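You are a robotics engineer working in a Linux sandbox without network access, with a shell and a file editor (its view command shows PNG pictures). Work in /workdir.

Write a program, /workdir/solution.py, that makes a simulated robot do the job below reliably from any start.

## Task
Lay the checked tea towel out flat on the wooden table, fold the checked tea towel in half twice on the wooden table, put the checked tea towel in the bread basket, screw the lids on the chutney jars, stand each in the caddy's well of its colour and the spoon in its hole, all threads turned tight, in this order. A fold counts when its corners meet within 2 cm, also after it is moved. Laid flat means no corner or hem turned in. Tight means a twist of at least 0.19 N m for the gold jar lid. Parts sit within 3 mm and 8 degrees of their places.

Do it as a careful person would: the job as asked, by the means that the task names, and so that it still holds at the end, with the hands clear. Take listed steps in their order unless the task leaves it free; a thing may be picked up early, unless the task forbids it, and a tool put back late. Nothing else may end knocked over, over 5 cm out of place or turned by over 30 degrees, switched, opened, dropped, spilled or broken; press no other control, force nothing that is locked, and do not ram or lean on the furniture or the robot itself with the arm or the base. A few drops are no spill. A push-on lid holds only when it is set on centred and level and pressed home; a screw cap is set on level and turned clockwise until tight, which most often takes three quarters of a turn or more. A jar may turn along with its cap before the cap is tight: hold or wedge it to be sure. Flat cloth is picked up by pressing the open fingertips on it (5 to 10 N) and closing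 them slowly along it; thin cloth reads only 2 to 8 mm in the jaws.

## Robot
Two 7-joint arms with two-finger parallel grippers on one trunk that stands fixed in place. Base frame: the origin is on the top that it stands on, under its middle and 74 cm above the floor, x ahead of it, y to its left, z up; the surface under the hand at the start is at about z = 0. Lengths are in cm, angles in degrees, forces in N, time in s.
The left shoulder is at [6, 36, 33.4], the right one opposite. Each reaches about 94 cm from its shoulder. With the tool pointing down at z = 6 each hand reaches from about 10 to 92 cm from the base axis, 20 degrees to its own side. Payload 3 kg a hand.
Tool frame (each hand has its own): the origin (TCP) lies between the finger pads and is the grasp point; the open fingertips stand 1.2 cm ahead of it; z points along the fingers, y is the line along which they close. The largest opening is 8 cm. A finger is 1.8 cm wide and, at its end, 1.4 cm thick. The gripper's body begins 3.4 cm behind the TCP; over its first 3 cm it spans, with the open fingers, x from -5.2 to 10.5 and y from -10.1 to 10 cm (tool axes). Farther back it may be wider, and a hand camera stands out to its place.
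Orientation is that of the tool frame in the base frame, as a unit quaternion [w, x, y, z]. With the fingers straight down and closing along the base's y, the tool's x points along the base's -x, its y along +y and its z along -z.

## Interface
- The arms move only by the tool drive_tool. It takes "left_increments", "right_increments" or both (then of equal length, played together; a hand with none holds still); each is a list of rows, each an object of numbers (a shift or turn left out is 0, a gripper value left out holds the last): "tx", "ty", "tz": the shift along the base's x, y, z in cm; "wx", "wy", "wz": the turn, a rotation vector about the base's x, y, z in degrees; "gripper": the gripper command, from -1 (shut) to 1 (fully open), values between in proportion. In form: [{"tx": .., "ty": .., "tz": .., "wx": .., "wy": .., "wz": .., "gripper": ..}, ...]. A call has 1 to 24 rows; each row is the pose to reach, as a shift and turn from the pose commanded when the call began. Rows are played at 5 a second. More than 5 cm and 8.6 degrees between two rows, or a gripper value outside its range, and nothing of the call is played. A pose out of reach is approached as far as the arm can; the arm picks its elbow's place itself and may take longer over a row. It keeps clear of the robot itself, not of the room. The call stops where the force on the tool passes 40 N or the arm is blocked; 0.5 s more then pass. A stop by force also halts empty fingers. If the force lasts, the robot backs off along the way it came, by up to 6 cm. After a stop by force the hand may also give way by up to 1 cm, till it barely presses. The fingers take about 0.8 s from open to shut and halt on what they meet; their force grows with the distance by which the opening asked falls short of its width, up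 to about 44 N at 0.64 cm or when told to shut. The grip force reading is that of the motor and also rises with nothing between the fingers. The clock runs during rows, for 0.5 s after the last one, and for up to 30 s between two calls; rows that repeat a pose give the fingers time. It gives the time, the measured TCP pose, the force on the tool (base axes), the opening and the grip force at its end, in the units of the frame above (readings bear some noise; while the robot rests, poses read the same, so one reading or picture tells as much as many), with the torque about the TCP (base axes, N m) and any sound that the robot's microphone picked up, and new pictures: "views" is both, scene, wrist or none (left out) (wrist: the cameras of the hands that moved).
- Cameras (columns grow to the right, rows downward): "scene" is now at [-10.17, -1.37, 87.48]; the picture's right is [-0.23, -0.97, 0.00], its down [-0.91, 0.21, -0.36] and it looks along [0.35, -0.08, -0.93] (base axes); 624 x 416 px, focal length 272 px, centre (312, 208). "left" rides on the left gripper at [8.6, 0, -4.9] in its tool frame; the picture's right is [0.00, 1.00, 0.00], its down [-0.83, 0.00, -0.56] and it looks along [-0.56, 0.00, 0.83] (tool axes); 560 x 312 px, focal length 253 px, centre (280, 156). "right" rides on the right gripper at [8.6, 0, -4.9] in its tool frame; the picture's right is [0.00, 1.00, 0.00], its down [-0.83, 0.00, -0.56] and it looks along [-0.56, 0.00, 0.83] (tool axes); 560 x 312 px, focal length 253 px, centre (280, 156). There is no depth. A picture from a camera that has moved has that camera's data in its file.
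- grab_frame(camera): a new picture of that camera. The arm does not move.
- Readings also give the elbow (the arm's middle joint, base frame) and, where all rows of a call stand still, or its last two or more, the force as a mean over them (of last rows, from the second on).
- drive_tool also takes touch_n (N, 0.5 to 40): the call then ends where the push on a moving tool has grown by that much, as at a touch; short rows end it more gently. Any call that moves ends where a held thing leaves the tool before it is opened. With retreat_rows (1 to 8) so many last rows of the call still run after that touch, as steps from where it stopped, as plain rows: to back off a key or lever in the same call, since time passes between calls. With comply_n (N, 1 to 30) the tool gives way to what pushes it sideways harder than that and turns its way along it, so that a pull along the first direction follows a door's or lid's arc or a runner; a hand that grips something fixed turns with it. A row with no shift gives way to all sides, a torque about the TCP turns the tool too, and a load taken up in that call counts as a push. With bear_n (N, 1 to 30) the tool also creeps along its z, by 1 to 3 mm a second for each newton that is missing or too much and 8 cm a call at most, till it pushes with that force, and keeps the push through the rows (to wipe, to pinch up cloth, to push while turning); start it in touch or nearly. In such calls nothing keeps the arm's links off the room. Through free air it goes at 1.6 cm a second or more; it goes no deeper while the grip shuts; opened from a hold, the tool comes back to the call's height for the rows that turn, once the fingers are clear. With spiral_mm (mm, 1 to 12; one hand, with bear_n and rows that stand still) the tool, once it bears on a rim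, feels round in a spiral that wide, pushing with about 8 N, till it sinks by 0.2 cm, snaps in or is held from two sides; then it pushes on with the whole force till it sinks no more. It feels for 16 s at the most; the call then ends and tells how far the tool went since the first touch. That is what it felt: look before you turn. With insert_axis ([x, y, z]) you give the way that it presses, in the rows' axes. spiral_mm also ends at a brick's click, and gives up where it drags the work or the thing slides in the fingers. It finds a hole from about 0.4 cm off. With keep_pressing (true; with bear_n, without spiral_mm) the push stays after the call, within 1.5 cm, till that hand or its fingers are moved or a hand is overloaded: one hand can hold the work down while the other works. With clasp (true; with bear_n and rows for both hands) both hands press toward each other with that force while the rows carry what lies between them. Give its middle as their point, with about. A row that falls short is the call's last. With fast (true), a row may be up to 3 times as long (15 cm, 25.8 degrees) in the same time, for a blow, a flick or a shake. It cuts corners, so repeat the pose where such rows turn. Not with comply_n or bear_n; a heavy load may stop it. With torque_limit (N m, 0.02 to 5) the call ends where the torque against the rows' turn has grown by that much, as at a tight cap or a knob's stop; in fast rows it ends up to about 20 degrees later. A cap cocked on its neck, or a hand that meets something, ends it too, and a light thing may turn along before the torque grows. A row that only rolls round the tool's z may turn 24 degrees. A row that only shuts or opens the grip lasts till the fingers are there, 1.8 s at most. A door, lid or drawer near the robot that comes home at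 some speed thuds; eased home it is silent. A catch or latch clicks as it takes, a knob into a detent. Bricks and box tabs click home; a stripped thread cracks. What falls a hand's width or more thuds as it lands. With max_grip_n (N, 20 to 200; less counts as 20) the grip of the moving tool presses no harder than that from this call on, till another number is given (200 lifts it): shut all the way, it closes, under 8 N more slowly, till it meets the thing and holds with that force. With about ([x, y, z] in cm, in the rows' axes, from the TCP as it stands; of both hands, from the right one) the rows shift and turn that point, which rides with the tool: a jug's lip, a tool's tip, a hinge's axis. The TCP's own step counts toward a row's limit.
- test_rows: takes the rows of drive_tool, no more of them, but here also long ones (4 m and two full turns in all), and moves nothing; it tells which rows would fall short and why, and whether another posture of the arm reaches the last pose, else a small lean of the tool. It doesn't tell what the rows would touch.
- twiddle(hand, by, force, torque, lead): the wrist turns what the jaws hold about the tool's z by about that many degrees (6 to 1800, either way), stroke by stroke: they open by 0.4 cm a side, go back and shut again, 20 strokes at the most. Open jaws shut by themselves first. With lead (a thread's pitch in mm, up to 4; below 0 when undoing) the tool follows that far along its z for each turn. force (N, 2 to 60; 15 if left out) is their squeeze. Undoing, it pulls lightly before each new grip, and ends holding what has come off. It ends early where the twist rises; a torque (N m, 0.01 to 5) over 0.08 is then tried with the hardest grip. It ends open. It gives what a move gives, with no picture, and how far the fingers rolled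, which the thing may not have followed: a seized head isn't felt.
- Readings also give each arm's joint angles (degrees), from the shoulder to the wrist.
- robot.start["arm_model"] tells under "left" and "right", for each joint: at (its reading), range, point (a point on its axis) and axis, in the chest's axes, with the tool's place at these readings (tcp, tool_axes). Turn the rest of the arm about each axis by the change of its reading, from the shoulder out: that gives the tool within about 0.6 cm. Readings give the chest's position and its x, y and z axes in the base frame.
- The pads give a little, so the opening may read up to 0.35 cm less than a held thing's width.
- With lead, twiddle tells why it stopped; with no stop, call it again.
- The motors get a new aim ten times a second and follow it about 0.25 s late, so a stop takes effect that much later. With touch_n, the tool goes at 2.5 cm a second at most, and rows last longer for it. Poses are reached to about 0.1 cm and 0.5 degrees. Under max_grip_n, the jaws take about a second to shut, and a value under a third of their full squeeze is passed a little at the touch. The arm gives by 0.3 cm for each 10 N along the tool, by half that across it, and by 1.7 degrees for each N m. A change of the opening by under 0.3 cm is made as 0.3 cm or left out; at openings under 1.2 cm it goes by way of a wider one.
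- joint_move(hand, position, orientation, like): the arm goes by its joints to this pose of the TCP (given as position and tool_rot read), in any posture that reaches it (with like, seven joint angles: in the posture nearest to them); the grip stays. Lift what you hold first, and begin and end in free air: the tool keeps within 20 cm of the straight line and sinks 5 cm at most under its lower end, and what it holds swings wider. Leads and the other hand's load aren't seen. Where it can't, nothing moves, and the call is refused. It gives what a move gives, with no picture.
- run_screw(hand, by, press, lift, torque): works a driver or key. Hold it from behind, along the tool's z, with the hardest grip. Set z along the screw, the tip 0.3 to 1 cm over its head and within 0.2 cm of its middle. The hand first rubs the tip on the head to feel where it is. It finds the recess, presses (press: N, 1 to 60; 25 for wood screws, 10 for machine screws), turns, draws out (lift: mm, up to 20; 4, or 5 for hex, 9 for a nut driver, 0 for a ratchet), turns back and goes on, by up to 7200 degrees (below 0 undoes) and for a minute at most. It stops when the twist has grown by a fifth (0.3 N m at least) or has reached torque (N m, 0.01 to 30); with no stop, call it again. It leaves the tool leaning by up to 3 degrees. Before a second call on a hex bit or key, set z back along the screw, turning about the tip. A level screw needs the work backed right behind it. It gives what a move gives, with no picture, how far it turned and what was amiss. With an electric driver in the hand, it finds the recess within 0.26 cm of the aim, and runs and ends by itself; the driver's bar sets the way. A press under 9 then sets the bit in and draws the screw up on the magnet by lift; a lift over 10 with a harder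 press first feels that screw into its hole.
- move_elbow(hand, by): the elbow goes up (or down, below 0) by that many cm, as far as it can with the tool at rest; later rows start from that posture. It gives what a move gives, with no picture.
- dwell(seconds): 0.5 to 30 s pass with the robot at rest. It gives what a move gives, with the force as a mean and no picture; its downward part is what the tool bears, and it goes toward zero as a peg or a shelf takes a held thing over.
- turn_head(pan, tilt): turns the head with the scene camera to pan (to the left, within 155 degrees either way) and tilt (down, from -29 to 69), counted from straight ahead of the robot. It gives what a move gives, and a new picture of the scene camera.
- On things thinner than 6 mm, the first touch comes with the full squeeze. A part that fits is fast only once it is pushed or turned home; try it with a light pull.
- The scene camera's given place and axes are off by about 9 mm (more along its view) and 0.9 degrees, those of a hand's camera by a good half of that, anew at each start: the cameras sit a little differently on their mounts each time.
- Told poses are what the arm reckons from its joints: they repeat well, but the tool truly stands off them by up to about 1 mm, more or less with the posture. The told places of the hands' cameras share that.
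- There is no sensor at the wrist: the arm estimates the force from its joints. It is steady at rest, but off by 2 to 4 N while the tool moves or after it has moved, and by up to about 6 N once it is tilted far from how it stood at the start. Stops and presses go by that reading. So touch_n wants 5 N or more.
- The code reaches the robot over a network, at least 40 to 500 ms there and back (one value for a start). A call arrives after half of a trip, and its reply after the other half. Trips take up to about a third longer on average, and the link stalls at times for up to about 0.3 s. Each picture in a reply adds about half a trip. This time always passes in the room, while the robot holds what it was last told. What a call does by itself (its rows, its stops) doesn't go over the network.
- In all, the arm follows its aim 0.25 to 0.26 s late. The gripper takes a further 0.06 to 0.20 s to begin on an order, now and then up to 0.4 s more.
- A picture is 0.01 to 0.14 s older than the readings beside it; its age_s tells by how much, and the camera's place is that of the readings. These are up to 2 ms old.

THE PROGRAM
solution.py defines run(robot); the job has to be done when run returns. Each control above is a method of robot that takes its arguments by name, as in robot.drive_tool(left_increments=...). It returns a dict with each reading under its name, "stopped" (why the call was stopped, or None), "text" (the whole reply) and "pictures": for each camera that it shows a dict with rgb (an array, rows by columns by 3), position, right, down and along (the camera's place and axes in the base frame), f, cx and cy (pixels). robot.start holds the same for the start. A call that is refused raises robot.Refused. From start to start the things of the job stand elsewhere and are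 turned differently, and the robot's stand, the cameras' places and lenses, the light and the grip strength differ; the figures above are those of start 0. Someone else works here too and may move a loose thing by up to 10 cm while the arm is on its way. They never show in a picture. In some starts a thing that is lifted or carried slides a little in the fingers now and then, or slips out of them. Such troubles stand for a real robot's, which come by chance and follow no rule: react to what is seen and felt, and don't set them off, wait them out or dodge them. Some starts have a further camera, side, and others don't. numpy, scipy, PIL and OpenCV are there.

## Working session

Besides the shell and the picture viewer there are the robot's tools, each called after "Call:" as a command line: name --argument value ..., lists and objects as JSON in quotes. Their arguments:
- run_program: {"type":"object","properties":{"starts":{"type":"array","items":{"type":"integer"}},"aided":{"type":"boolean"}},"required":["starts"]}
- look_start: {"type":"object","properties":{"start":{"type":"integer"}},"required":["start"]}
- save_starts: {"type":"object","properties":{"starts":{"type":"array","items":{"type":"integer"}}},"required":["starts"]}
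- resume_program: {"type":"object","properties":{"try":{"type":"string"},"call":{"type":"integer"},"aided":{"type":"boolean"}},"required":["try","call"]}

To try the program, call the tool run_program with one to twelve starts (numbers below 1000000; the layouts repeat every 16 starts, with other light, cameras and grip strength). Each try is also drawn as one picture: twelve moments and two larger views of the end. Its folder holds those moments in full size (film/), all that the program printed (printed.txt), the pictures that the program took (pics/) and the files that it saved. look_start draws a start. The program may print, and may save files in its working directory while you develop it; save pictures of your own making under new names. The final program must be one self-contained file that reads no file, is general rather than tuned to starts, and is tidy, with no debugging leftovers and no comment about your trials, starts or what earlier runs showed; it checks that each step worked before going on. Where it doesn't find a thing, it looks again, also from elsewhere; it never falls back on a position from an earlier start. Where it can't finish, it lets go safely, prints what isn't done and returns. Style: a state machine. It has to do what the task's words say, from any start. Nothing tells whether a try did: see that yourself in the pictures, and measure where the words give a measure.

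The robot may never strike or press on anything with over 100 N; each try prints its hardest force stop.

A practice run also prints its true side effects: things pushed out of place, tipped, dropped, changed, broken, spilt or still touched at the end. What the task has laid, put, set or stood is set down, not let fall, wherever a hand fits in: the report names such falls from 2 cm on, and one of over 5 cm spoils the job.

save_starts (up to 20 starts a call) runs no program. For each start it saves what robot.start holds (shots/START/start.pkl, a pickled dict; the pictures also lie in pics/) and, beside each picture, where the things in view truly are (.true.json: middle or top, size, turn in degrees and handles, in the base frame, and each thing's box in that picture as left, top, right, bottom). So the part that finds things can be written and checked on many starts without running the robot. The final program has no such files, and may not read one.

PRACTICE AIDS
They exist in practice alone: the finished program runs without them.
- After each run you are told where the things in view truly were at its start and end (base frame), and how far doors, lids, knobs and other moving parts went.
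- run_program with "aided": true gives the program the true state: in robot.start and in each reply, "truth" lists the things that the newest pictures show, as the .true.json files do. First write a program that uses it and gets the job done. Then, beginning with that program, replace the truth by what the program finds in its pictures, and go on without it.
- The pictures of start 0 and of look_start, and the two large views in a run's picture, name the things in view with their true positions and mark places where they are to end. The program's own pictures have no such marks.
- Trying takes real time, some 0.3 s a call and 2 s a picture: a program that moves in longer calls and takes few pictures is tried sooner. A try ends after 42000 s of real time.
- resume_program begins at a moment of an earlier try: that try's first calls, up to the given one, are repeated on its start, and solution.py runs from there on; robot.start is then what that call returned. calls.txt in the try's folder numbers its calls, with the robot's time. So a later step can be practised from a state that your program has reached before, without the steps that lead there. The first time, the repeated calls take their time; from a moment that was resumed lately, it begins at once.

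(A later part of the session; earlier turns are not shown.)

```bash
cd /workdir; sed -n 420,540p src/g_towel.py; cat src/z_main.py; cat src/f_robot.py
```

```text
        self.pinch_edges({"left": corners[0]}, lambda _, corner: shifted(along_edge(corner, short_side, 1.3), yaw=180))

        def crosswise(span, stations):
            paths = abreast(span, stations)
            return dict(paths, left=[pose(p, p[2], 0, p[5], -25) for p in paths["left"]])

        worker.carry(left=[at_height(worker.pose("left"), 8)], right=[pose((44, 10), 10, 90)])
        worker.carry(**crosswise(29, [(48, 25, 22, 0, 0), (44, 25, 35, 0, 0)]))
        paths = crosswise(self.tauten(32), [(40, 27.5, 35, 0, 0), (40, 27.5, 29, 0, 0), (57, 27.5, 22, 30, 15)])
        paths["left"] += [pose((60, 44), 19, 0, 25, -25), pose((65, 44), 12, 10, 15, -15), pose((66, 44), 3.5, 10, 15)]
        paths["right"] += [pose((59, 15), 19, 80, -5, -25), pose((63, 19), 12, 50, 15), pose((64, 20), 3.5, 50, 15)]
        worker.carry(**paths)
        worker.release(HANDS)
        return self.survey

    def lay_flat(self):
        """Takes the clean near edge by both ends and lays the towel down toward the robot."""
        worker = self.worker
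        self.pinch_edges(self.near_edge(), near_grasp)
        span, y = LENGTH - 4.2, CLEAR_AREA[1]
        worker.carry(**abreast(min(span, self.span()), [(47, y, 18, 0, 0), (52, y, 33, 15, 15)]), step=4.0)
        worker.carry(**abreast(span, [(73, y, 33, 55, 15)]), step=3.0)
        worker.call("dwell", seconds=2.0)  # a hem that swings forward as it lands is turned under
        worker.carry(**abreast(span, [(73, y, 30.5, 55, 15), (69, y, 28, 50, 15), (65, y, 24.7, 40, 15)]), step=1.2)
        worker.carry(**abreast(span, [(57, y, 17, 20, 10), (46, y, 5, 0, 0), (42, y, 1.75, 0, 0)]), step=2.5)
        worker.play({hand: [{"tx": -w / 2, "gripper": gripper_value(w)} for w in (0, 1.25, 2.5, 2.5)] for hand in HANDS})
        worker.release(HANDS, 2.5)
        self.laid = True
        return self.survey

    def smooth(self):
        """Slides the towel by its far edge, which draws out what is tucked under at the near one."""
        self.slide(self.box.point(self.box.depth / 2 - 2.2, 0), 4.3 * self.box.ahead, 1)
        return self.survey

    def bring_back(self):
        """Slides the towel by its leading side to where the hands can work on it."""
        box, shift = self.box, self.way_back()
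        shares = np.abs([unit(shift) @ box.ahead, unit(shift) @ box.left])
        room = (vec(box.depth, box.breadth) / 2 - np.maximum(3.5, 1.5 + 5.4 * shares[::-1])) / (shares + 1e-6)
        self.slide(box.centre + room.min() * unit(shift), shift, LAYERS[self.stage])
        return self.survey

    def fold_once(self):
        """Lays the near edge on the far one."""
        self.fold_over(self.box.ahead)
        return self.survey

    def fold_again(self):
        """Lays the strip's right end on its left one. The hands lean apart to keep the wrists clear of each other."""
        self.worker.move(left=[pose((58, 36), 30, -90), pose((58, 34), 20, self.box.yaw - 180, 22)])
        self.crease = heading(-self.fold_over(self.box.left).way)
        return self.survey

    def put_in_basket(self):
        """Takes the towel by its last crease and trails it along the table and over the rim, so that it stays flat."""
        worker, box, opening = self.worker, self.box, 4.4
        worker.park("left")
        self.look_at_basket()
        self.crease = nearest_turn(box.yaw + 90 * (box.breadth > box.depth), self.crease, 180)
        forward = toward(self.crease)
        pin = pose(box.centre + (max(box.depth, box.breadth) / 2 - next(self.insets)) * forward, 0, self.crease + 90)
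        pin = self.placed("right", pin)
        if pin is None:
            raise Setback("there is no room for the hand at the towel")
        worker.travel("right", at_height(shifted(pin, opening / 2 * forward), 13), over=14, opening=opening)
        self.look_close("right")
        worker.scoop({"right": pin}, forward, opening, 4)
        worker.check_cloth("right")
        lane = [pose((44, 11), 5.5, -35, 0, 15), pose((40.5, 4), 6.5, -15, 0, 15), pose((39.5, -8), 6, 0, 0, 15),
                pose((40, -34), 6, 0, 0, 15), pose((40.3, -40), 9, 0, 0, 15), pose((41, -54), 9.5, 5, 0, 15)]
        for p in lane:
            if p[1] < pin[1] - 3:
                worker.carry(right=p, step=2.5)
                self.place, self.crease = p[:2] - 8 * toward(p[3] - 90), p[3] - 90
        path = self.way_into_basket()
        worker.carry(right=path[:-1], step=2.0)
        self.place, self.crease = self.basket.centre, self.basket.yaw - 180
        worker.move(right=path[-1], step=1.0, opening=0, touch_n=10)
        worker.release(["right"], 4.0, 20.0)
        return self.check_basket

    def way_into_basket(self):
        """A path that swings wide, so that the towel comes in line with the basket before it is drawn in."""
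        basket = self.basket
        turn = pose((max(44, basket.point(21, 0)[0]), basket.point(23, -7)[1]), 9.5, -15, 0, 15)
        stations = [(17, -6, 9, -70, 0), (8, -2.5, 8, -90, 0.5), (0, -1.3, 6.5, -90, 1), (-5.5, -0.8, 5.5, -90, 1),
                    (-8, -0.5, 3.5, -90, 1)]
        for lean in (15, 22, 30):
            path = [turn] + [pose(basket.point(ahead, left), z, basket.yaw + yaw, -share * lean, 15 * (1 - share))
                             for ahead, left, z, yaw, share in stations]
            if self.worker.reaches("right", path):
                return path
        raise OutOfReach("the basket is out of reach")

    def check_basket(self):
        towel = Towel(self.look_at_basket(), self.basket.centre, z=BASKET_FLOOR + 1.0)
        if towel.found:
            self.place = towel.centre
            local = (towel.outline - self.basket.centre) @ np.array([self.basket.ahead, self.basket.left]).T
            if (np.abs(local) < (BASKET_LENGTH / 2, BASKET_WIDTH / 2)).all():
                self.stage = IN_BASKET
                return None
        raise Setback("the towel does not lie inside the basket")

    def recover(self):
        """Lays down what the hands still hold, and gets them clear."""
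        worker = self.worker
        holding = [hand for hand in HANDS if worker.has_cloth(hand) and worker.pose(hand)[2] > 10]
        for hand in HANDS:
            if hand not in holding:
                worker.release([hand])
                worker.park(hand)
        if holding:
            high = float(np.clip(max(worker.pose(hand)[2] for hand in holding), 12, 35))
            paths = abreast(float(np.clip(self.span(), 20, 28)), [(46, 27, high, 0, 0), (53, 27, 3.5, 0, 0)])
            worker.move(**{hand: paths[hand] for hand in holding}, step=3.0)
            self.place = CLEAR_AREA
            worker.release(holding)


# ---------------------------------------------------------------- the state machine

def work_through(work, state, restart, patience):
    """Runs states till one returns None. After a setback it recovers and goes on from `restart`."""
    for _ in range(patience):
        try:
            state = state()
        except Setback as setback:
            print(f"{state.__name__}: {setback}")
            with contextlib.suppress(Setback):
                work.recover()
            state = restart
        if state is None:
            return True
    return False


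def run(robot):
    worker = Worker(robot)
    towel, jars = TowelWork(worker), JarWork(worker)

    def get_ready():
        jars.calibrate_cameras()
        jars.search("left", jars.take_stock, "a jar, a lid or the caddy")
        worker.posts = [(*xy, *size) for xy in jars.jars.values() for size in ((5.0, 2.7), (2.7, 5.7))]

    for work, state, patience in ((jars, get_ready, 4), (towel, towel.survey, 70), (jars, jars.choose_step, 60)):
        if not work_through(work, state, state, patience):
            with contextlib.suppress(Setback):
                work.recover()
            break
    for hand in HANDS:
        with contextlib.suppress(Setback):
            worker.park(hand)
    undone = towel.undone() + jars.undone()
    print("Not done: " + "; ".join(undone) + "." if undone else "The job is done.")


# ---------------------------------------------------------------- planning moves

FINGERTIP = 1.24  # how far the TCP stands over what the fingertips touch
PLY = 0.1  # how thick one layer of cloth is
SCOOP = {1: (0.13, 0.2), 2: (0.21, 0.5), 4: (0.36, 0.2)}  # for so many layers: the step between the fingers, the extra press
PARKED = {"left": pose((48, 40), 30, -20), "right": pose((38, -52), 30, 30)}
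HUB = {"left": pose((32, 10), 22, -60), "right": pose((25, 6), 18, 80)}
ROBOT_POSTS = [(6, 36, 9.5, 60), (6, -36, 9.5, 60), (0, 0, 7.5, 90)]  # x, y, radius and height
WRIST_POINTS = [(*(radius * toward(angle)), z) for angle in range(0, 360, 30)
                for radius, z in ((4.5, -11), (5, -16), (6, -21), (6, -27))]
WALL = 78.3
STAND_FRONT, STAND_END, STAND_TOP, STAND_SLOPE = 50.0, 3.0, 26.6, 2.1  # the wedge that is left to the leaflet


def hand_points(opening):
    """Points on the outside of the fingers, the gripper's body and its camera, in tool axes."""
    fingers = [(x, side * (opening / 2 + y), z) for side in (-1, 1) for x in (-0.9, 0.9)
               for z, thickness in ((1.2, 1.4), (-1.0, 2.0), (-3.4, 2.8)) for y in (0, thickness)]
    body = [(x, y, z) for x in (-3.2, 0, 3.2) for y in np.linspace(-10.2, 10.2, 11) for z in (-3.4, -10)]
    camera = [(x, y, -4.7) for x in (-5.4, 5.5, 8, 10.9) for y in (-2, 0, 2)]
    return np.array(fingers + body + camera)


def clearance(p, opening, posts):
    """The least gap between the hand at this pose and a number of upright posts."""
    points, posts = rotation(p).apply(hand_points(opening)) + p[:3], np.array(posts + ROBOT_POSTS)
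    beside = np.linalg.norm(points[:, None, :2] - posts[:, :2], axis=2) - posts[:, 2]
    return float(np.maximum(beside, points[:, None, 2] - posts[:, 3]).min())


def room_at_back(p):
    """The least gap between the hand and wrist at this pose and the wall or the leaflet before it."""
    x, y, z = (rotation(p).apply(np.r_[hand_points(5.0), WRIST_POINTS]) + p[:3]).T
    before = (z - STAND_SLOPE * (x - STAND_FRONT)) / math.hypot(1, STAND_SLOPE)
    return float(min(np.max([y - STAND_END, z - STAND_TOP, before], axis=0).min(), WALL - x.max()))


def contact_height(p, layers):
    """How high the TCP stands when the fingertips meet so many layers of cloth."""
    lean = math.radians(abs(p[4]))
    return FINGERTIP * math.cos(lean) + 0.9 * math.sin(lean) + 0.04 + PLY * layers


def tipped(p, direction, angle):
    """The pose rolled so that the fingers tip toward this direction, which lowers the finger on the other side."""
    return pose(p, p[2], p[3], p[4], math.copysign(angle, direction @ toward(p[3] + 90)))


class Worker(Arms):
    """The arms together with their cameras."""

    def __init__(self, robot):
        super().__init__(robot)
        self.lenses = {hand: Lens() for hand in HANDS}
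        self.posts = []  # what stands on the table and is to be kept clear of

    def view(self, hand):
        return View(self.call("grab_frame", camera=hand)["pictures"][hand], self.lenses[hand])

    def is_free(self, p, opening=5.5):
        return min(room_at_back(p), clearance(p, opening, self.posts)) > 0.3

    def route(self, hand, goal, over):
        """A clear way to the goal that stays at the height `over` or above and is in reach, or None."""
        now = self.pose(hand)
        rise, arrive = (at_height(p, max(p[2], over)) for p in (now, goal))
        hub = at_height(HUB[hand], max(HUB[hand][2], over))
        margin = min(3.0, room_at_back(now), room_at_back(goal)) - 0.3
        retreats = [shifted(now, shift, 4) for shift in (16 * unit(SHOULDER[hand] + (25, 0) - now[:2]), (-18, 0))]
        before = pose((min(goal[0], STAND_FRONT - 8), goal[1]), *arrive[2:])
        for path in ([rise, arrive, goal], [rise, pose(hub, hub[2], *now[3:]), hub, before, arrive, goal],
                     *([shifted(now, z=2), p, at_height(p, max(p[2], over)), arrive, goal] for p in retreats)):
            passed = np.concatenate([np.linspace(a, b, 15) for a, b in zip(path, path[1:])])
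            if min(map(room_at_back, passed)) > margin and self.reaches(hand, path):
                return path
        return None

    def travel(self, hand, goals, over=16.0, **options):
        """Goes to the first of these poses that can be reached, and returns it."""
        for goal in np.atleast_2d(goals):
            path = self.route(hand, goal, over)
            if path is not None:
                with contextlib.suppress(OutOfReach):
                    self.move(**{hand: path}, **options)
                    return goal
        raise OutOfReach(f"the {hand} hand cannot reach {np.round(np.atleast_2d(goals)[0], 1).tolist()}")

    def look_down(self, hand, xy, height, lean=-22.0, over=16.0):
        """A picture from straight above a place."""
        side = 1 if hand == "right" else -1
        self.travel(hand, [view_pose(xy, height, side * yaw, lean) for yaw in (45, 10, 80, -25, 120)], over)
        return self.view(hand)

    def feel_down(self, hand, z, step=0.5, force=6):
        """Lowers the hand toward this height till it touches something; returns the height where it stands."""
        self.move(**{hand: at_height(self.pose(hand), z)}, step=step, touch_n=force)
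        return self.pose(hand)[2]

    def holds(self, hand, least, most):
        return least < self.width(hand) < most and self.reading[hand + "_gripper_force"] > 2

    def park(self, hand):
        if norm(self.pose(hand)[:3] - PARKED[hand][:3]) > 1:
            self.travel(hand, PARKED[hand], over=22.0)

    def pinch(self, grasps, opening, layers=1):
        """Presses the open fingertips on flat cloth and closes them slowly along it; tells whether they hold it."""
        touch = {hand: contact_height(p, layers) for hand, p in grasps.items()}
        self.press_down({hand: at_height(p, touch[hand]) for hand, p in grasps.items()}, opening)
        rise = {hand: float(np.clip(self.pose(hand)[2] - touch[hand], -0.15, 0.6)) for hand in grasps}
        for _ in range(3):
            widths = np.r_[np.linspace(opening, 0, math.ceil(opening / 0.72) + 1)[1:], 0, 0]
            if self.play({hand: [{"gripper": gripper_value(width), "tx": 0.001 * i, "tz": rise[hand]}
                                 for i, width in enumerate(widths)] for hand in grasps}):
                break
            opening, rise = max(0.1, *(self.width(hand) for hand in grasps)), dict.fromkeys(grasps, -0.1)
        self.move(**{hand: at_height(self.pose(hand), touch[hand] + 2.0) for hand in grasps}, opening=0, step=1.5)
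        return all(self.has_cloth(hand) for hand in grasps)

    def press_down(self, touching, opening):
        """Eases the open fingertips down to a little below these poses, where they bear with about 7 N."""
        self.move(**{hand: shifted(p, z=2.5) for hand, p in touching.items()}, opening=opening, step=3.0)
        descent = [{"tz": z - 2.5} for z in (1.5, 0.8, 0.45, 0.3, 0.2, 0.1, 0.0, -0.1, -0.2, -0.27, -0.27)]
        self.play(dict.fromkeys(touching, descent))

    def scoop(self, pins, outward, opening, layers):
        """Takes up all layers at an edge of the towel.

        One finger pins them at the place given for the hand, while the other one, on the `outward`
        side, scrapes along the table toward it.
        """
        step, press = SCOOP[layers]

        def at(pin, width):
            roll = math.atan2(step, max(width, 1.5) + 1.4)
            z = contact_height(pin, 0) - 0.04 + step - width / 2 * math.sin(roll)
            return tipped(pose(pin[:2] + max(width, 0.8) / 2 * outward, z, *pin[3:]), -outward, math.degrees(roll))

        widths = np.r_[opening, np.linspace(opening, 0, 11), 0, 0]
        for share in (1.0, 0.5, 0.0):
            self.press_down({hand: at(pin, opening) for hand, pin in pins.items()}, opening)
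            if self.play_grips({hand: [at(pin, opening)] + [shifted(at(pin, width), z=-share * press) for width in widths]
                                for hand, pin in pins.items()}, widths):
                break
        self.move(**{hand: pose(self.pose(hand), 3.5, *pin[3:]) for hand, pin in pins.items()}, opening=0, step=1.5)

    def play_grips(self, paths, widths):
        """Goes from the first pose of each path through the others, a row each, with these openings of the jaws."""
        return self.play({hand: [dict(row, gripper=gripper_value(width), tx=row["tx"] + 0.001 * i)
                                 for i, (row, width) in enumerate(zip(rows_along(path), widths))]
                          for hand, path in paths.items()})

    def has_cloth(self, hand):
        return self.holds(hand, 0.1, 2.5)

    def check_cloth(self, *hands):
        for hand in hands:
            if not self.has_cloth(hand):
                raise Setback(f"the {hand} hand has no hold on the towel")

    def carry(self, step=3.0, **paths):
        self.move(step=step, opening=0, **paths)
        self.check_cloth(*paths)

    def release(self, hands, opening=3.5, z=12.0):
        """Opens the fingers and raises the hands straight up."""
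        self.play({hand: [{"gripper": gripper_value(opening)}] for hand in hands})
        self.move(**{hand: at_height(self.pose(hand), max(z, self.pose(hand)[2])) for hand in hands})
```

```bash
cd /workdir; cat src/a_base.py; cat dev/full.py; cat dev/r5.py; cat dev/build.sh
```

```text
"""Folds the tea towel into the bread basket, closes the chutney jars and fills the caddy.

Lengths are in cm, angles in degrees and forces in N, all in the base frame. A pose is
[x, y, z, yaw, lean, roll]: with the last three at zero the fingers point down and close along y;
lean tips them toward the heading `yaw` (away from the hand camera), roll toward `yaw` + 90.
"""
import contextlib
import itertools
import math
from typing import NamedTuple

import cv2
import numpy as np
from scipy import ndimage
from scipy.optimize import least_squares
from scipy.spatial.transform import Rotation

HANDS = ("left", "right")
SHOULDER = {"left": np.array([6.0, 36.0]), "right": np.array([6.0, -36.0])}
MID_YAW = {"left": -45.0, "right": 45.0}  # middle of the wrist's range, counted from the arm's heading
YAW_RANGE = 158.0
MAX_ROWS = 24
ROW_KEYS = ("tx", "ty", "tz", "wx", "wy", "wz")


class Setback(Exception):
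    """A step did not work as planned; the state machine looks again and repeats it."""


class OutOfReach(Setback):
    """A hand did not get to a pose."""


# ---------------------------------------------------------------- geometry

def vec(*values):
    return np.array(values, float)


def norm(v):
    return float(np.linalg.norm(v))


def unit(v):
    return np.asarray(v, float) / max(norm(v), 1e-9)


def heading(v):
    return math.degrees(math.atan2(v[1], v[0]))


def toward(angle):
    return vec(math.cos(math.radians(angle)), math.sin(math.radians(angle)))


def left_of(v):
    return vec(-v[1], v[0])


def nearest_turn(angle, wanted, period=360.0):
    """The angle, changed by whole periods, that lies nearest to `wanted`."""
    return (angle - wanted + period / 2) % period - period / 2 + wanted


def pose(xy, z, yaw=0.0, lean=0.0, roll=0.0):
    return vec(xy[0], xy[1], z, yaw, lean, roll)


def shifted(p, xy=(0.0, 0.0), z=0.0, yaw=0.0):
    return p + pose(xy, z, yaw)


def at_height(p, z):
    return pose(p, z, *p[3:])


def rotation(p):
    return Rotation.from_euler("ZXY", [p[3], p[5], 180.0 - p[4]], degrees=True)


def mid_yaw(hand, xy):
    """The yaw at which the wrist stands in the middle of its range over this place."""
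    return heading(np.asarray(xy[:2]) - SHOULDER[hand]) + MID_YAW[hand]


def gripper_value(opening):
    return float(np.clip(opening / 4.0 - 1.0, -1.0, 1.0))


def rows_along(poses, opening=None):
    """The rows that lead from the first of these poses through the others."""
    rows, turn = [], np.zeros(3)
    for p in poses[1:]:
        short = (rotation(p) * rotation(poses[0]).inv()).as_rotvec(degrees=True)
        turn = min((short + 360 * k * unit(short) for k in (-1, 0, 1)), key=lambda t, last=turn: norm(t - last))
        rows.append(dict(zip(ROW_KEYS, map(float, np.r_[p[:3] - poses[0][:3], turn]))))
        if opening is not None:
            rows[-1]["gripper"] = gripper_value(opening)
    return rows


# ---------------------------------------------------------------- motion

class Arms:
    """Moves the hands through poses and keeps the newest readings."""

    def __init__(self, robot):
        self.robot = robot
        self.reading = robot.start

    def call(self, name, **arguments):
        try:
            reply = getattr(self.robot, name)(**arguments)
        except self.robot.Refused as refusal:
            raise Setback(f"{name} was refused: {refusal}") from refusal
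        if "left_position" in reply:
            self.reading = reply
        return reply

    def rotation(self, hand):
        w, x, y, z = self.reading[hand + "_tool_rot"]
        return Rotation.from_quat([x, y, z, w])

    def pose(self, hand):
        position = self.reading[hand + "_position"]
        yaw, roll, pitch = self.rotation(hand).as_euler("ZXY", degrees=True)
        return vec(*position, nearest_turn(yaw, mid_yaw(hand, position)), nearest_turn(180.0 - pitch, 0.0), roll)

    def width(self, hand):
        return self.reading[hand + "_width"]

    def force(self, hand):
        return np.array(self.reading[hand + "_ft_force"], float)

    def stopped_by(self, words):
        return words in (self.reading["stopped"] or "")

    def play(self, rows, **options):
        """Plays raw rows, given for each hand; tells whether all of them were played."""
        increments = {hand + "_increments": list(hand_rows) for hand, hand_rows in rows.items()}
        return not self.call("drive_tool", **increments, **options)["stopped"]

    def _steps(self, paths, step):
        """Cuts the hands' paths into equally many poses that are short enough for a row each."""
        steps = {hand: [self.pose(hand)] for hand in paths}
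        for index in range(max(len(path) for path in paths.values())):
            goals = [path[min(index, len(path) - 1)] for path in paths.values()]
            changes = [goal - steps[hand][-1] for hand, goal in zip(paths, goals)]
            count = math.ceil(max(max(norm(c[:3]) / step, np.abs(c[3:]).sum() / 8.3, 1e-3) for c in changes))
            for hand, change in zip(paths, changes):
                start = steps[hand][-1]
                steps[hand] += [start + change * i / count for i in range(1, count + 1)]
        return steps

    def move(self, step=4.5, opening=None, touch_n=None, max_grip_n=None, **paths):
        """Moves each named hand to a pose or through a list of poses.

        Returns True on arrival and False where `touch_n` ended the move; any other stop is a setback.
        """
        paths = {hand: np.atleast_2d(np.array(path, float)) for hand, path in paths.items()}
        options = {key: value for key, value in (("touch_n", touch_n), ("max_grip_n", max_grip_n)) if value}
        steps = self._steps(paths, step)
        for first in range(0, len(next(iter(steps.values()))) - 1, MAX_ROWS):
            chunk = {hand: poses[first:first + MAX_ROWS + 1] for hand, poses in steps.items()}
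            if not self.play({hand: rows_along(poses, opening) for hand, poses in chunk.items()}, **options):
                if touch_n and self.stopped_by("as was asked"):
                    return False
                raise Setback(self.reading["stopped"].split(";")[0])
            for hand, poses in chunk.items():
                now = self.pose(hand)
                if norm(now[:3] - poses[-1][:3]) > 1.5 or (rotation(now) * rotation(poses[-1]).inv()).magnitude() > 0.15:
                    raise OutOfReach(f"the {hand} hand fell short of {np.round(poses[-1], 1).tolist()}")
        return True

    def lift(self, hand, z, **options):
        """Raises the hand straight up to this height, if it is lower."""
        if self.pose(hand)[2] < z - 0.2:
            self.move(**{hand: at_height(self.pose(hand), z)}, **options)

    def grip(self, hands, opening, **options):
        hands = [hands] if isinstance(hands, str) else hands
        self.play({hand: [{"gripper": gripper_value(opening)}] * 2 for hand in hands}, **options)

    def reaches(self, hand, path):
        """Tells whether the hand can follow this path from where it is."""
        corners = [self.pose(hand)] + list(np.atleast_2d(np.array(path, float)))
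        poses = corners[:1]
        for a, b in zip(corners, corners[1:]):
            count = math.ceil(max(np.abs(b - a)[3:].sum() / 60.0, 1e-3))
            poses += [a + (b - a) * i / count for i in range(1, count + 1)]
        reply = self.robot.test_rows(**{hand + "_increments": rows_along(poses)})
        return hand + " hand would fall short" not in reply
_run, _wt = run, work_through
def hook(cls, name, after=None):
    f = getattr(cls, name)
    def g(self, *a, **k):
        if name == 'survey' and time.time() - _T0 > LIMIT[0] * 60 and self.stage == CRUMPLED or time.time() - _T0 > LIMIT[1] * 60: raise SystemExit
        if name == 'take_spoon' and not LIMIT[2]: raise SystemExit
        log(name, getattr(self, 'colour', ''), self.worker.reading['time_s'], 'call', NCALL[0])
        try: r = f(self, *a, **k)
        except Setback as e: log('SETBACK', e); raise
        if after: after(self)
        return r
    g.__name__ = name; setattr(cls, name, g)
def after(cls, name, fn):
    f = getattr(cls, name)
    def g(self, *a, **k):
        r = f(self, *a, **k); fn(self, r, *a); return r
    g.__name__ = name; setattr(cls, name, g)
def hooks():
    instrument(None, None)
    for n in 'survey hang_from_corner stretch_diagonal spread_from_edge spread_from_side lay_flat smooth bring_back fold_once fold_again recover fetch'.split():
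        if hasattr(TowelWork, n): hook(TowelWork, n)
    hook(TowelWork, 'put_in_basket'); hook(TowelWork, 'check_basket', lambda T: log('   BASKET', T.basket.centre, T.basket.yaw, tw(), spreadc()))
    for n in 'take_spoon cap_jar screw_lid reseat_lid stand_jar stand_spoon check_result recover'.split(): hook(JarWork, n)
    after(Worker, 'scoop', lambda w, r, pins, *a: (log('   scoop', *['%s %s w%.2f' % (h[0], pins[h][:2], w.width(h)) for h in pins]), [w.view(h) for h in pins if VIEWS and len(pins) == 1]))
    _wo, _pg = TowelWork.wipe_open, Worker.play_grips
    def wo(T, fold, flap, layers):
        w = T.worker
        def pg(w, *a):
            r = _pg(w, *a)
            if 'out of reach' in w.reading['text']: log('   SHORT', w.reading['text'].split('\n')[-1][:150])
            if TRUTH and VIEWS: [w.view(h) for h in HANDS]; rel(fold, 'step')
            return r
        if TRUTH: w.call('grab_frame', camera='scene'); rel(fold, 'low flap %.2f' % flap)
        Worker.play_grips = pg
        try: _wo(T, fold, flap, layers)
        finally: Worker.play_grips = _pg
        if TRUTH: w.call('grab_frame', camera='scene'); rel(fold, 'wiped')
        LAST[:] = [fold]
    TowelWork.wipe_open = wo
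    after(TowelWork, 'press_corner', lambda T, r, f, s: (T.worker.call('grab_frame', camera='scene'), rel(f, 'pressed')) if TRUTH else 0)
    after(TowelWork, 'left_lying', lambda T, r, h, f: log('   left_lying', h, r) if r else 0)
    after(TowelWork, 'far_edge', lambda T, r, g, *a: log('   far_edge', g, r[0] - g, '%.1f' % heading(r[1])))
    after(Worker, 'press_down', lambda w, r, t, o: log('   press', *['%s F%.1f dz%.2f r%.2f' % (h[0], w.force(h)[2], w.pose(h)[2] - t[h][2], w.pose(h)[5] - t[h][5]) for h in t]))
    _g = Worker.grip
    def grip(self, h, o, **k):
        _g(self, h, o, **k)
        if o == 0: log('   grip', h, self.width(h))
    Worker.grip = grip
    _fb = find_basket
    def fb(view, near, reach):
        r = _fb(view, near, reach); t = [x for x in true('basket') if 'centre' in x]
        log('   basket', r and (r.centre, r.yaw), t and (t[0]['centre'][:2], t[0]['yaw'] + 90)); return r
    globals()['find_basket'] = fb
def rel(fold, tag):
    t = true('towel')
    if not t: return
    c = np.array(t[0]['own_corners']); E = np.array([fold.way, left_of(fold.way)]).T; q = (c[:, :2] - fold.origin) @ E
    log('  ', tag, *['%d:(%.1f,%.1f|%.1f)' % (i, *q[i], c[i, 2]) for i in range(4)], spreadc() if abs(fold.way[1]) > .7 else '')
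LAST = []
VIEWS = True
LIMIT = (38, 60, False)
def work_through(work, state, *a):
    if isinstance(work, TowelWork):
        w = work.worker; log('MOUNTS', [l.mount.tolist() for l in w.lenses.values()]); log('WOOD', [l.wood.tolist() for l in w.lenses.values()]); log('POSTS', np.array(w.posts).tolist())
    return _wt(work, state, *a)
def run(robot):
    hooks()
    import traceback, sys; sys.stdout = _LOG
    try: _run(robot)
    except SystemExit: pass
    except Exception: log(traceback.format_exc()); builtins.print('CRASH', file=sys.__stdout__)
    finally:
        log('end call', NCALL[0], round(time.time() - _T0)); pickle.dump(TRUTH.get('all'), open('truth.pkl', 'wb'))
def run(robot):
    hooks(); globals()['instrument'] = lambda *a: None
    w, J, T, spec = restore(robot)
    try: exec(' '.join(spec) or '_wt(T, T.survey, T.survey, 8)')
    except Setback as e: log("SETBACK", e)
    log('end call', NCALL[0])
#!/bin/bash
cd /workdir; cat src/[a-y]_*.py dev/dbg.py "$@" > solution.py; python3 -m py_compile solution.py && (python3 -m pyflakes solution.py 2>/dev/null | head)
```

```bash
cd /workdir; cat src/d_towel.py; cat dev/seq.py; cat dev/v6.py; python3 dev/seq.py 114
```

```text
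# ---------------------------------------------------------------- finding the towel

LENGTH, WIDTH, CHECK = 39.6, 31.5, 1.98
FINGER_ROW = 228  # a hand camera sees its own fingers below this row


class Corner:
    """A point of the towel's outline, the heading from it into the cloth, and how like a true corner it looks."""

    def __init__(self, xy, inward, likeness):
        self.xy, self.inward, self.likeness = xy, inward, likeness


class Rectangle:
    """A rectangle on the table; `ahead` is the direction of its sides that lies nearest to x."""

    def __init__(self, centre, yaw, depth, breadth):
        self.centre, self.yaw, self.depth, self.breadth = centre, yaw, depth, breadth
        self.ahead, self.left = toward(yaw), toward(yaw + 90)

    def point(self, ahead, left):
        return self.centre + np.multiply.outer(ahead, self.ahead) + np.multiply.outer(left, self.left)

    def corners(self):
        return self.point(self.depth / 2 * vec(-1, -1, 1, 1), self.breadth / 2 * vec(-1, 1, 1, -1))


def checks(along, across):
    """The redness of the weave at these distances from the outer edges of a red check."""
    first, second = (np.clip(0.5 + 1.5 * np.sin(np.pi * d / CHECK), 0, 1) for d in (along, across))
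    return 0.25 * (first + second) + 0.5 * first * second


def woodiness(red, yellow):
    """A measure of colour that is lower for both the white and the red of the cloth than for the wood next to it."""
    return yellow - 0.6 * np.maximum(red - yellow - 0.15, 0)


def correlation(a, b):
    a, b = (x - x.mean(axis=-1, keepdims=True) for x in (a, b))
    return (a * b).sum(axis=-1) / np.sqrt((a * a).sum(axis=-1) * (b * b).sum(axis=-1) + 1e-9)


class Towel:
    """The towel as one picture shows it, mapped onto the level z. Its red checks tell it from other things."""

    def __init__(self, view, near, reach=32.0, z=0.15, last_row=FINGER_ROW):
        grid = self.grid = Grid(near - reach, near + reach, 0.14)
        colours = view.sample(grid.xy, z)
        seen = np.isfinite(colours[..., 0]) & (view.project(with_height(grid.xy, z))[..., 1] < last_row)
        red, yellow = (np.where(seen, tint, 0).astype(np.float32)
                       for tint in view.tint(cv2.GaussianBlur(np.nan_to_num(colours), (0, 0), 1.0)))
        self.redness = red
        spots = cv2.morphologyEx(((red > 0.12) & (red - yellow > 0.3)).astype(np.uint8), cv2.MORPH_OPEN, grid.disc(0.3))
        labels, count = ndimage.label(cv2.dilate(spots, grid.disc(2.2)))
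        numbers = [ndimage.label(spots * (labels == label))[1] for label in range(1, count + 1)]
        self.found = max(numbers, default=0) >= 3
        if not self.found:
            return
        mask = self.cloth_around(spots * (labels == 1 + np.argmax(numbers)), red, yellow, seen)
        contour = max(cv2.findContours(mask, cv2.RETR_EXTERNAL, cv2.CHAIN_APPROX_NONE)[0], key=cv2.contourArea)
        self.mask = cv2.drawContours(np.zeros_like(mask), [contour], 0, 1, cv2.FILLED)
        self.soft_mask = cv2.GaussianBlur(self.mask.astype(np.float32), (0, 0), 1.0)
        self.outline = grid.low + grid.cell * contour[:, 0]
        self.centre = grid.xy[self.mask > 0].mean(axis=0)
        self.area = self.mask.sum() * grid.cell ** 2
        self.in_sight = cv2.erode(seen.astype(np.uint8), grid.disc(0.7), borderValue=0)
        self.rim = self.outline[self.in_sight[contour[:, 0, 1], contour[:, 0, 0]] > 0]
        self.whole = len(self.rim) == len(self.outline)

    def cloth_around(self, spots, red, yellow, seen):
        """Tells cloth from the wood next to it, even where that shines."""
        grid = self.grid
        distance = ndimage.distance_transform_edt(spots == 0) * grid.cell
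        core = cv2.morphologyEx(spots, cv2.MORPH_CLOSE, grid.disc(2.4)) > 0
        shade = woodiness(red, yellow)
        cloth = grid.mean_where(shade, core & (cv2.dilate(spots, grid.disc(0.3)) == 0), 2.0)
        shade = np.minimum(shade - cloth, 0.3)
        wood = grid.mean_over(cv2.dilate(grid.mean_over(shade * seen, 0.4), grid.disc(1.5)), 0.8)
        for _ in range(3):
            mask = seen & (((shade < wood / 2) & (distance < 3.4)) | (core & (shade < 0.09)))
            mask = cv2.morphologyEx(mask.astype(np.uint8), cv2.MORPH_OPEN, grid.disc(0.15))
            bare = seen & (ndimage.binary_fill_holes(cv2.dilate(mask, grid.disc(0.3))) == 0) & (shade > 0.02)
            wood = grid.mean_where(shade, bare, 0.6)
        return mask

    def corners(self, least=0.72):
        """The true corners that lie flat and free, the clearest first."""
        cover = self.grid.at(self.grid.mean_over(self.mask, 2.0), self.outline)
        peaks = (cover == ndimage.minimum_filter1d(cover, 31, mode="wrap")) & (cover > 0.15) & (cover < 0.4)
        peaks &= self.grid.at(self.in_sight, self.outline) > 0.9
        fitted = sorted((self.fit_corner(xy) for xy in self.outline[peaks]), key=lambda corner: -corner.likeness)
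        return [corner for i, corner in enumerate(fitted)
                if corner.likeness > least and all(norm(corner.xy - other.xy) > 2 for other in fitted[:i])]

    def inward_at(self, xy, radius):
        close = (self.mask > 0) & (np.linalg.norm(self.grid.xy - xy, axis=2) < radius)
        return heading(self.grid.xy[close].mean(axis=0) - xy)

    def fit_corner(self, guess):
        """Fits two square edges to the outline here and compares the cloth between them with the weave."""
        steps = np.arange(0.3, 4.6, 0.3)
        rim = np.concatenate([np.c_[steps, 0 * steps + gap] for gap in (0.2, 0.45, -0.2, -0.45)])
        rim, side = np.r_[rim, rim[:, ::-1]], np.tile(np.sign(rim[:, 1]), 2)
        shifts, inward = np.arange(-0.75, 0.76, 0.15), self.inward_at(guess, 3.5)
        places = guess + np.array(list(itertools.product(shifts, shifts)))
        best = (-1.0,)
        for angle in inward + np.arange(-12, 12.1, 2):
            edges = np.array([toward(angle - 45), toward(angle + 45)])
            fits = (2 * self.grid.at(self.soft_mask, places[:, None] + rim @ edges) - 1) @ side / len(side)
            best = max(best, (fits.max(), angle, places[fits.argmax()], edges), key=lambda trial: trial[0])
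        fit, angle, xy, edges = best
        patch = np.array(list(itertools.product(steps, steps)))
        weaves = np.array([checks(*(patch + CHECK * vec(*phase)).T) for phase in itertools.product((0, 1), (0, 1))])
        return Corner(xy, angle, min(fit, correlation(weaves, self.grid.at(self.redness, xy + patch @ edges)).max()))

    def tip(self, direction):
        """The end of the towel in this direction: a true corner if one lies there, else its farthest point."""
        reach = self.outline @ direction
        corners = [corner for corner in self.corners(0.6) if corner.xy @ direction > reach.max() - 2.5]
        xy = self.outline[reach.argmax()]
        return corners[0] if corners else Corner(xy, self.inward_at(xy, 7.0), 0.0)

    def skew(self, corner):
        """By how much a corner's edges are turned from the weave that shows in the towel's middle."""
        close = np.linalg.norm(self.grid.xy - self.centre, axis=2) < 6.0
        waves = np.exp(1j * np.pi / CHECK * self.grid.xy[close] @ np.array([toward(angle) for angle in range(180)]).T)
        strength = np.abs((self.redness[close] - self.redness[close].mean()) @ waves)
        return abs(nearest_turn(corner.inward - 45 - np.argmax(strength[:90] + strength[90:]), 0, 90))

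    def uppermost(self, corners):
        """These corners, with those of the topmost layer first."""
        return sorted(corners, key=self.skew)

    def rectangle(self):
        """The rectangle along the outline's four sides, and how far the outline strays from it."""
        centre, _, angle = cv2.minAreaRect(self.outline.astype(np.float32))
        centre, yaw = np.array(centre), nearest_turn(angle, 0.0, 90.0)
        for _ in range(3):
            local = (self.outline - centre) @ np.array([toward(yaw), toward(yaw + 90)]).T
            sides = np.c_[local, -local]
            nearest = (sides - sides.max(axis=0)).argmax(axis=1)
            offsets = np.array([np.median(sides[nearest == i, i]) for i in range(4)])
            across, gaps = (sides[np.arange(len(sides)), (nearest + k) % 4] for k in (1, 0))
            gaps = gaps - offsets[nearest]
            centre = centre + (offsets[:2] - offsets[2:]) / 2 @ np.array([toward(yaw), toward(yaw + 90)])
            yaw -= math.degrees(np.clip(gaps, -0.5, 0.5) @ across / (across @ across))
        box = Rectangle(centre, yaw, *(offsets[:2] + offsets[2:] + self.grid.cell))
        missing = max(np.linalg.norm(self.outline - corner, axis=1).min() for corner in box.corners())
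        return box, max(np.abs(gaps).max(), missing - 0.3)

    def evenness(self, box):
        """How well the worst patch of the rectangle shows one regular weave that runs along its sides."""
        steps = np.arange(-2.8, 2.9, 0.4)
        patch = np.array(list(itertools.product(steps, steps)))
        phases = np.arange(0, 2 * CHECK, CHECK / 6)
        weaves = np.array([checks(*(patch + phase).T) for phase in itertools.product(phases, phases)])
        spans = [np.linspace(3.4 - size / 2, size / 2 - 3.4, round(size / 3.5)) for size in (box.depth, box.breadth)]
        return min(correlation(weaves, self.grid.at(self.redness, box.point(*(patch + middle).T))).max()
                   for middle in itertools.product(*spans))


def fit_end(outline, end, way, breadth):
    """Fits the end of a strip about this broad to points of its outline; returns its middle and the way toward it."""
    expected = breadth
    for _ in range(12):
        along, across = ((outline - end) @ np.array([way, left_of(way)]).T).T
        beside, side = np.abs(across) - breadth / 2, np.sign(across)
        front = along > beside
        gaps = np.where(front, along, beside)
        used = (along > -9) & (np.abs(gaps) < 4) & (np.hypot(along, beside) > 2)
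        if min((used & front).sum(), (used & ~front).sum()) < 15:
            raise Setback("the edge to fold onto is not to be seen")
        slopes = np.c_[front, ~front * side, ~front / 2, np.where(front, -across, side * along)]
        weights = used / np.sqrt(np.maximum(np.abs(gaps), 0.15))
        ahead, left, wider, turn = np.linalg.lstsq(np.r_[slopes * weights[:, None], [(0, 0, 2, 0)]],
                                                   np.r_[gaps * weights, 2 * (expected - breadth)], rcond=None)[0]
        end, way, breadth = end + ahead * way + left * left_of(way), toward(heading(way) + math.degrees(turn)), breadth + wider
    return end, way
import sys,re,glob
ab=dict(survey='',hang_from_corner='H',stretch_diagonal='D',spread_from_edge='E',lay_flat='L',smooth='S',bring_back='B',fold_once='F1',fold_again='F2',put_in_basket='P',recover='r',fetch='T',check_basket='C')
for d in sorted(glob.glob('/workdir/runs/%s_start*'%sys.argv[1])):
    out=[];last=None
    for l in open(d+'/log.txt'):
        w=l.split()
        if not w: continue
        if w[0] in ab and 'call' in l:
            if ab[w[0]]: out.append('%s%s%s'%('' if last is None else '(%s) '%last, ab[w[0]], '@'+w[-1] if ab[w[0]] in('L','F1','F2','P','E') else ''));last=None
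        elif w[0]=='open': last=w[1][1:] if w[1][0]=='0' else w[1]
        elif w[0]=='SETBACK': out.append('!'+' '.join(w[1:])[-22:].replace(' ','_')+' ')
        elif w[0]=='STOP': out.append('!STOP ')
    print(d.split('_')[-1], ''.join(out), last)
# usage: v6.py cols run[:a-b,c]... : maps of towel pictures using logged mounts
exec(open('/workdir/dev/v4.py').read().split("if __name__")[0])
import sys,warnings; warnings.simplefilter('ignore')
def loglens(d):
    L={h:Lens() for h in HANDS}
    for line in open('runs/%s/log.txt'%d):
        k,_,v=line.partition(' ')
        if k=='MOUNTS':
            for l,m in zip(L.values(),eval(v)): l.mount=np.array(m)
        if k=='WOOD':
            for l,m in zip(L.values(),eval(v)): l.wood=np.array(m)
    return L
if __name__=='__main__':
  ims=[];lab=[]
  for d in sys.argv[2:]:
    d,*sel=d.split(':'); P=pics('runs/'+d); L=loglens(d)
    for n,p,t in P:
        k=int(n.split('_')[0])
        if 'scene' in n or (sel and not any(int(a.split('-')[0])<=k<=int(a.split('-')[-1]) for a in sel[0].split(','))) or (not sel and k<56): continue
        if not sel and p['position'][2]<25: continue
        v=View(p,L[n.split('_')[1]]); c=v.ground(vec(280,115),0); tw=tt(t or [],'towel')
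        lo,hi=((34,0),(80,52)) if c[1]>0 else (c-(23,26),c+(23,26))
        T=Towel(v,(vec(*lo)+hi)/2); ims.append(draw(v,T,lo,hi,.17,tw[0]['own_corners'] if tw else None,.5)); lab.append(d[:3]+'/'+d[9:]+' '+n)
  grid(ims,int(sys.argv[1]),'/tmp/m.png',lab)
start0 (.31) HD(.37) E@93(.72) HD(.41) E@144(.52) HD(.42) E@183(.79) L@206(.95) B(.96) B(.97) F1@246!STOP !id_not_take_all_layers r(.96) F1@269(.50) B(.50) B(.50) F2@324(.27) H!STOP D!_the_hand_at_the_towel (.24) r None
start1 (.31) HD(.44) E@91(.75) HD(.35) E@158(.55) HD(.39) E@200(.67) L@239(.97) S(.99) F1@271(.51) B(.51) F2@318(.28) P@356C None
start10 (.31) HD(.46) E@89(.80) L@128!no_longer_where_it_was r(.80) L@146(.98) S(.99) F1@178(.51) B(.50) F2@225(.25) HD!_the_hand_at_the_towel (.32) r(.28) HD(.51) E@317(.52) HD!STOP !e_from_after_the_stop) (.23) r(.69) HD!_3.0,_-90.0,_0.0,_0.0] (.23) r None
start11 (.31) HD(.46) E@89(.76) L@128(.97) S(.99) B(.99) F1@168(.51) B(.50) F2@215(.27) P@253C None
start12 (.31) HD(.31) E@91(.55) HD(.41) E@130(.73) L@169(.96) S(.99) F1@201!STOP (.51) B(.52) HD(.29) E@280(.34) HD(.42) E@322 .52
start2 (.31) HD(.46) E@89(.72) HD(.42) E@140(.55) HD(.38) E@179(.71) L@202(.96) B(.98) HD(.39) E@262(.55) HD(.47) E@301 .49
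start3 (.31) HD(.47) E@89(.73) L@128(.98) B(1.00) F1@160(.50) B(.51) B(.52) F2@215(.27) P@253C None
start6 (.31) HD(.41) E@89(.80) L@112(.98) S(1.00) B(.99) F1@152(.50) B(.51) F2@199!STOP !_30.0,_30.0,_0.0,_0.0] r!30.0,_-20.0,_0.0,_0.0] (.27) P@242C None
start7 (.31) HD(.44) E@89(.71) L@112(.97) S(.99) F1@144(.51) B(.51) F2@191(.27) P@229C None
start8 (.31) HD(.33) E@91(.59) HD(.25) E@133(.34) H!STOP D!_the_hand_at_the_towel (.22) r(.18) HD(.35) E@200(.60) L@223(.95) S(.96) B(.97) F1@263!STOP (.48) B(.48) F2@311!STOP !id_not_take_all_layers r(.48) F2@336!STOP (.27) P@374C None
```

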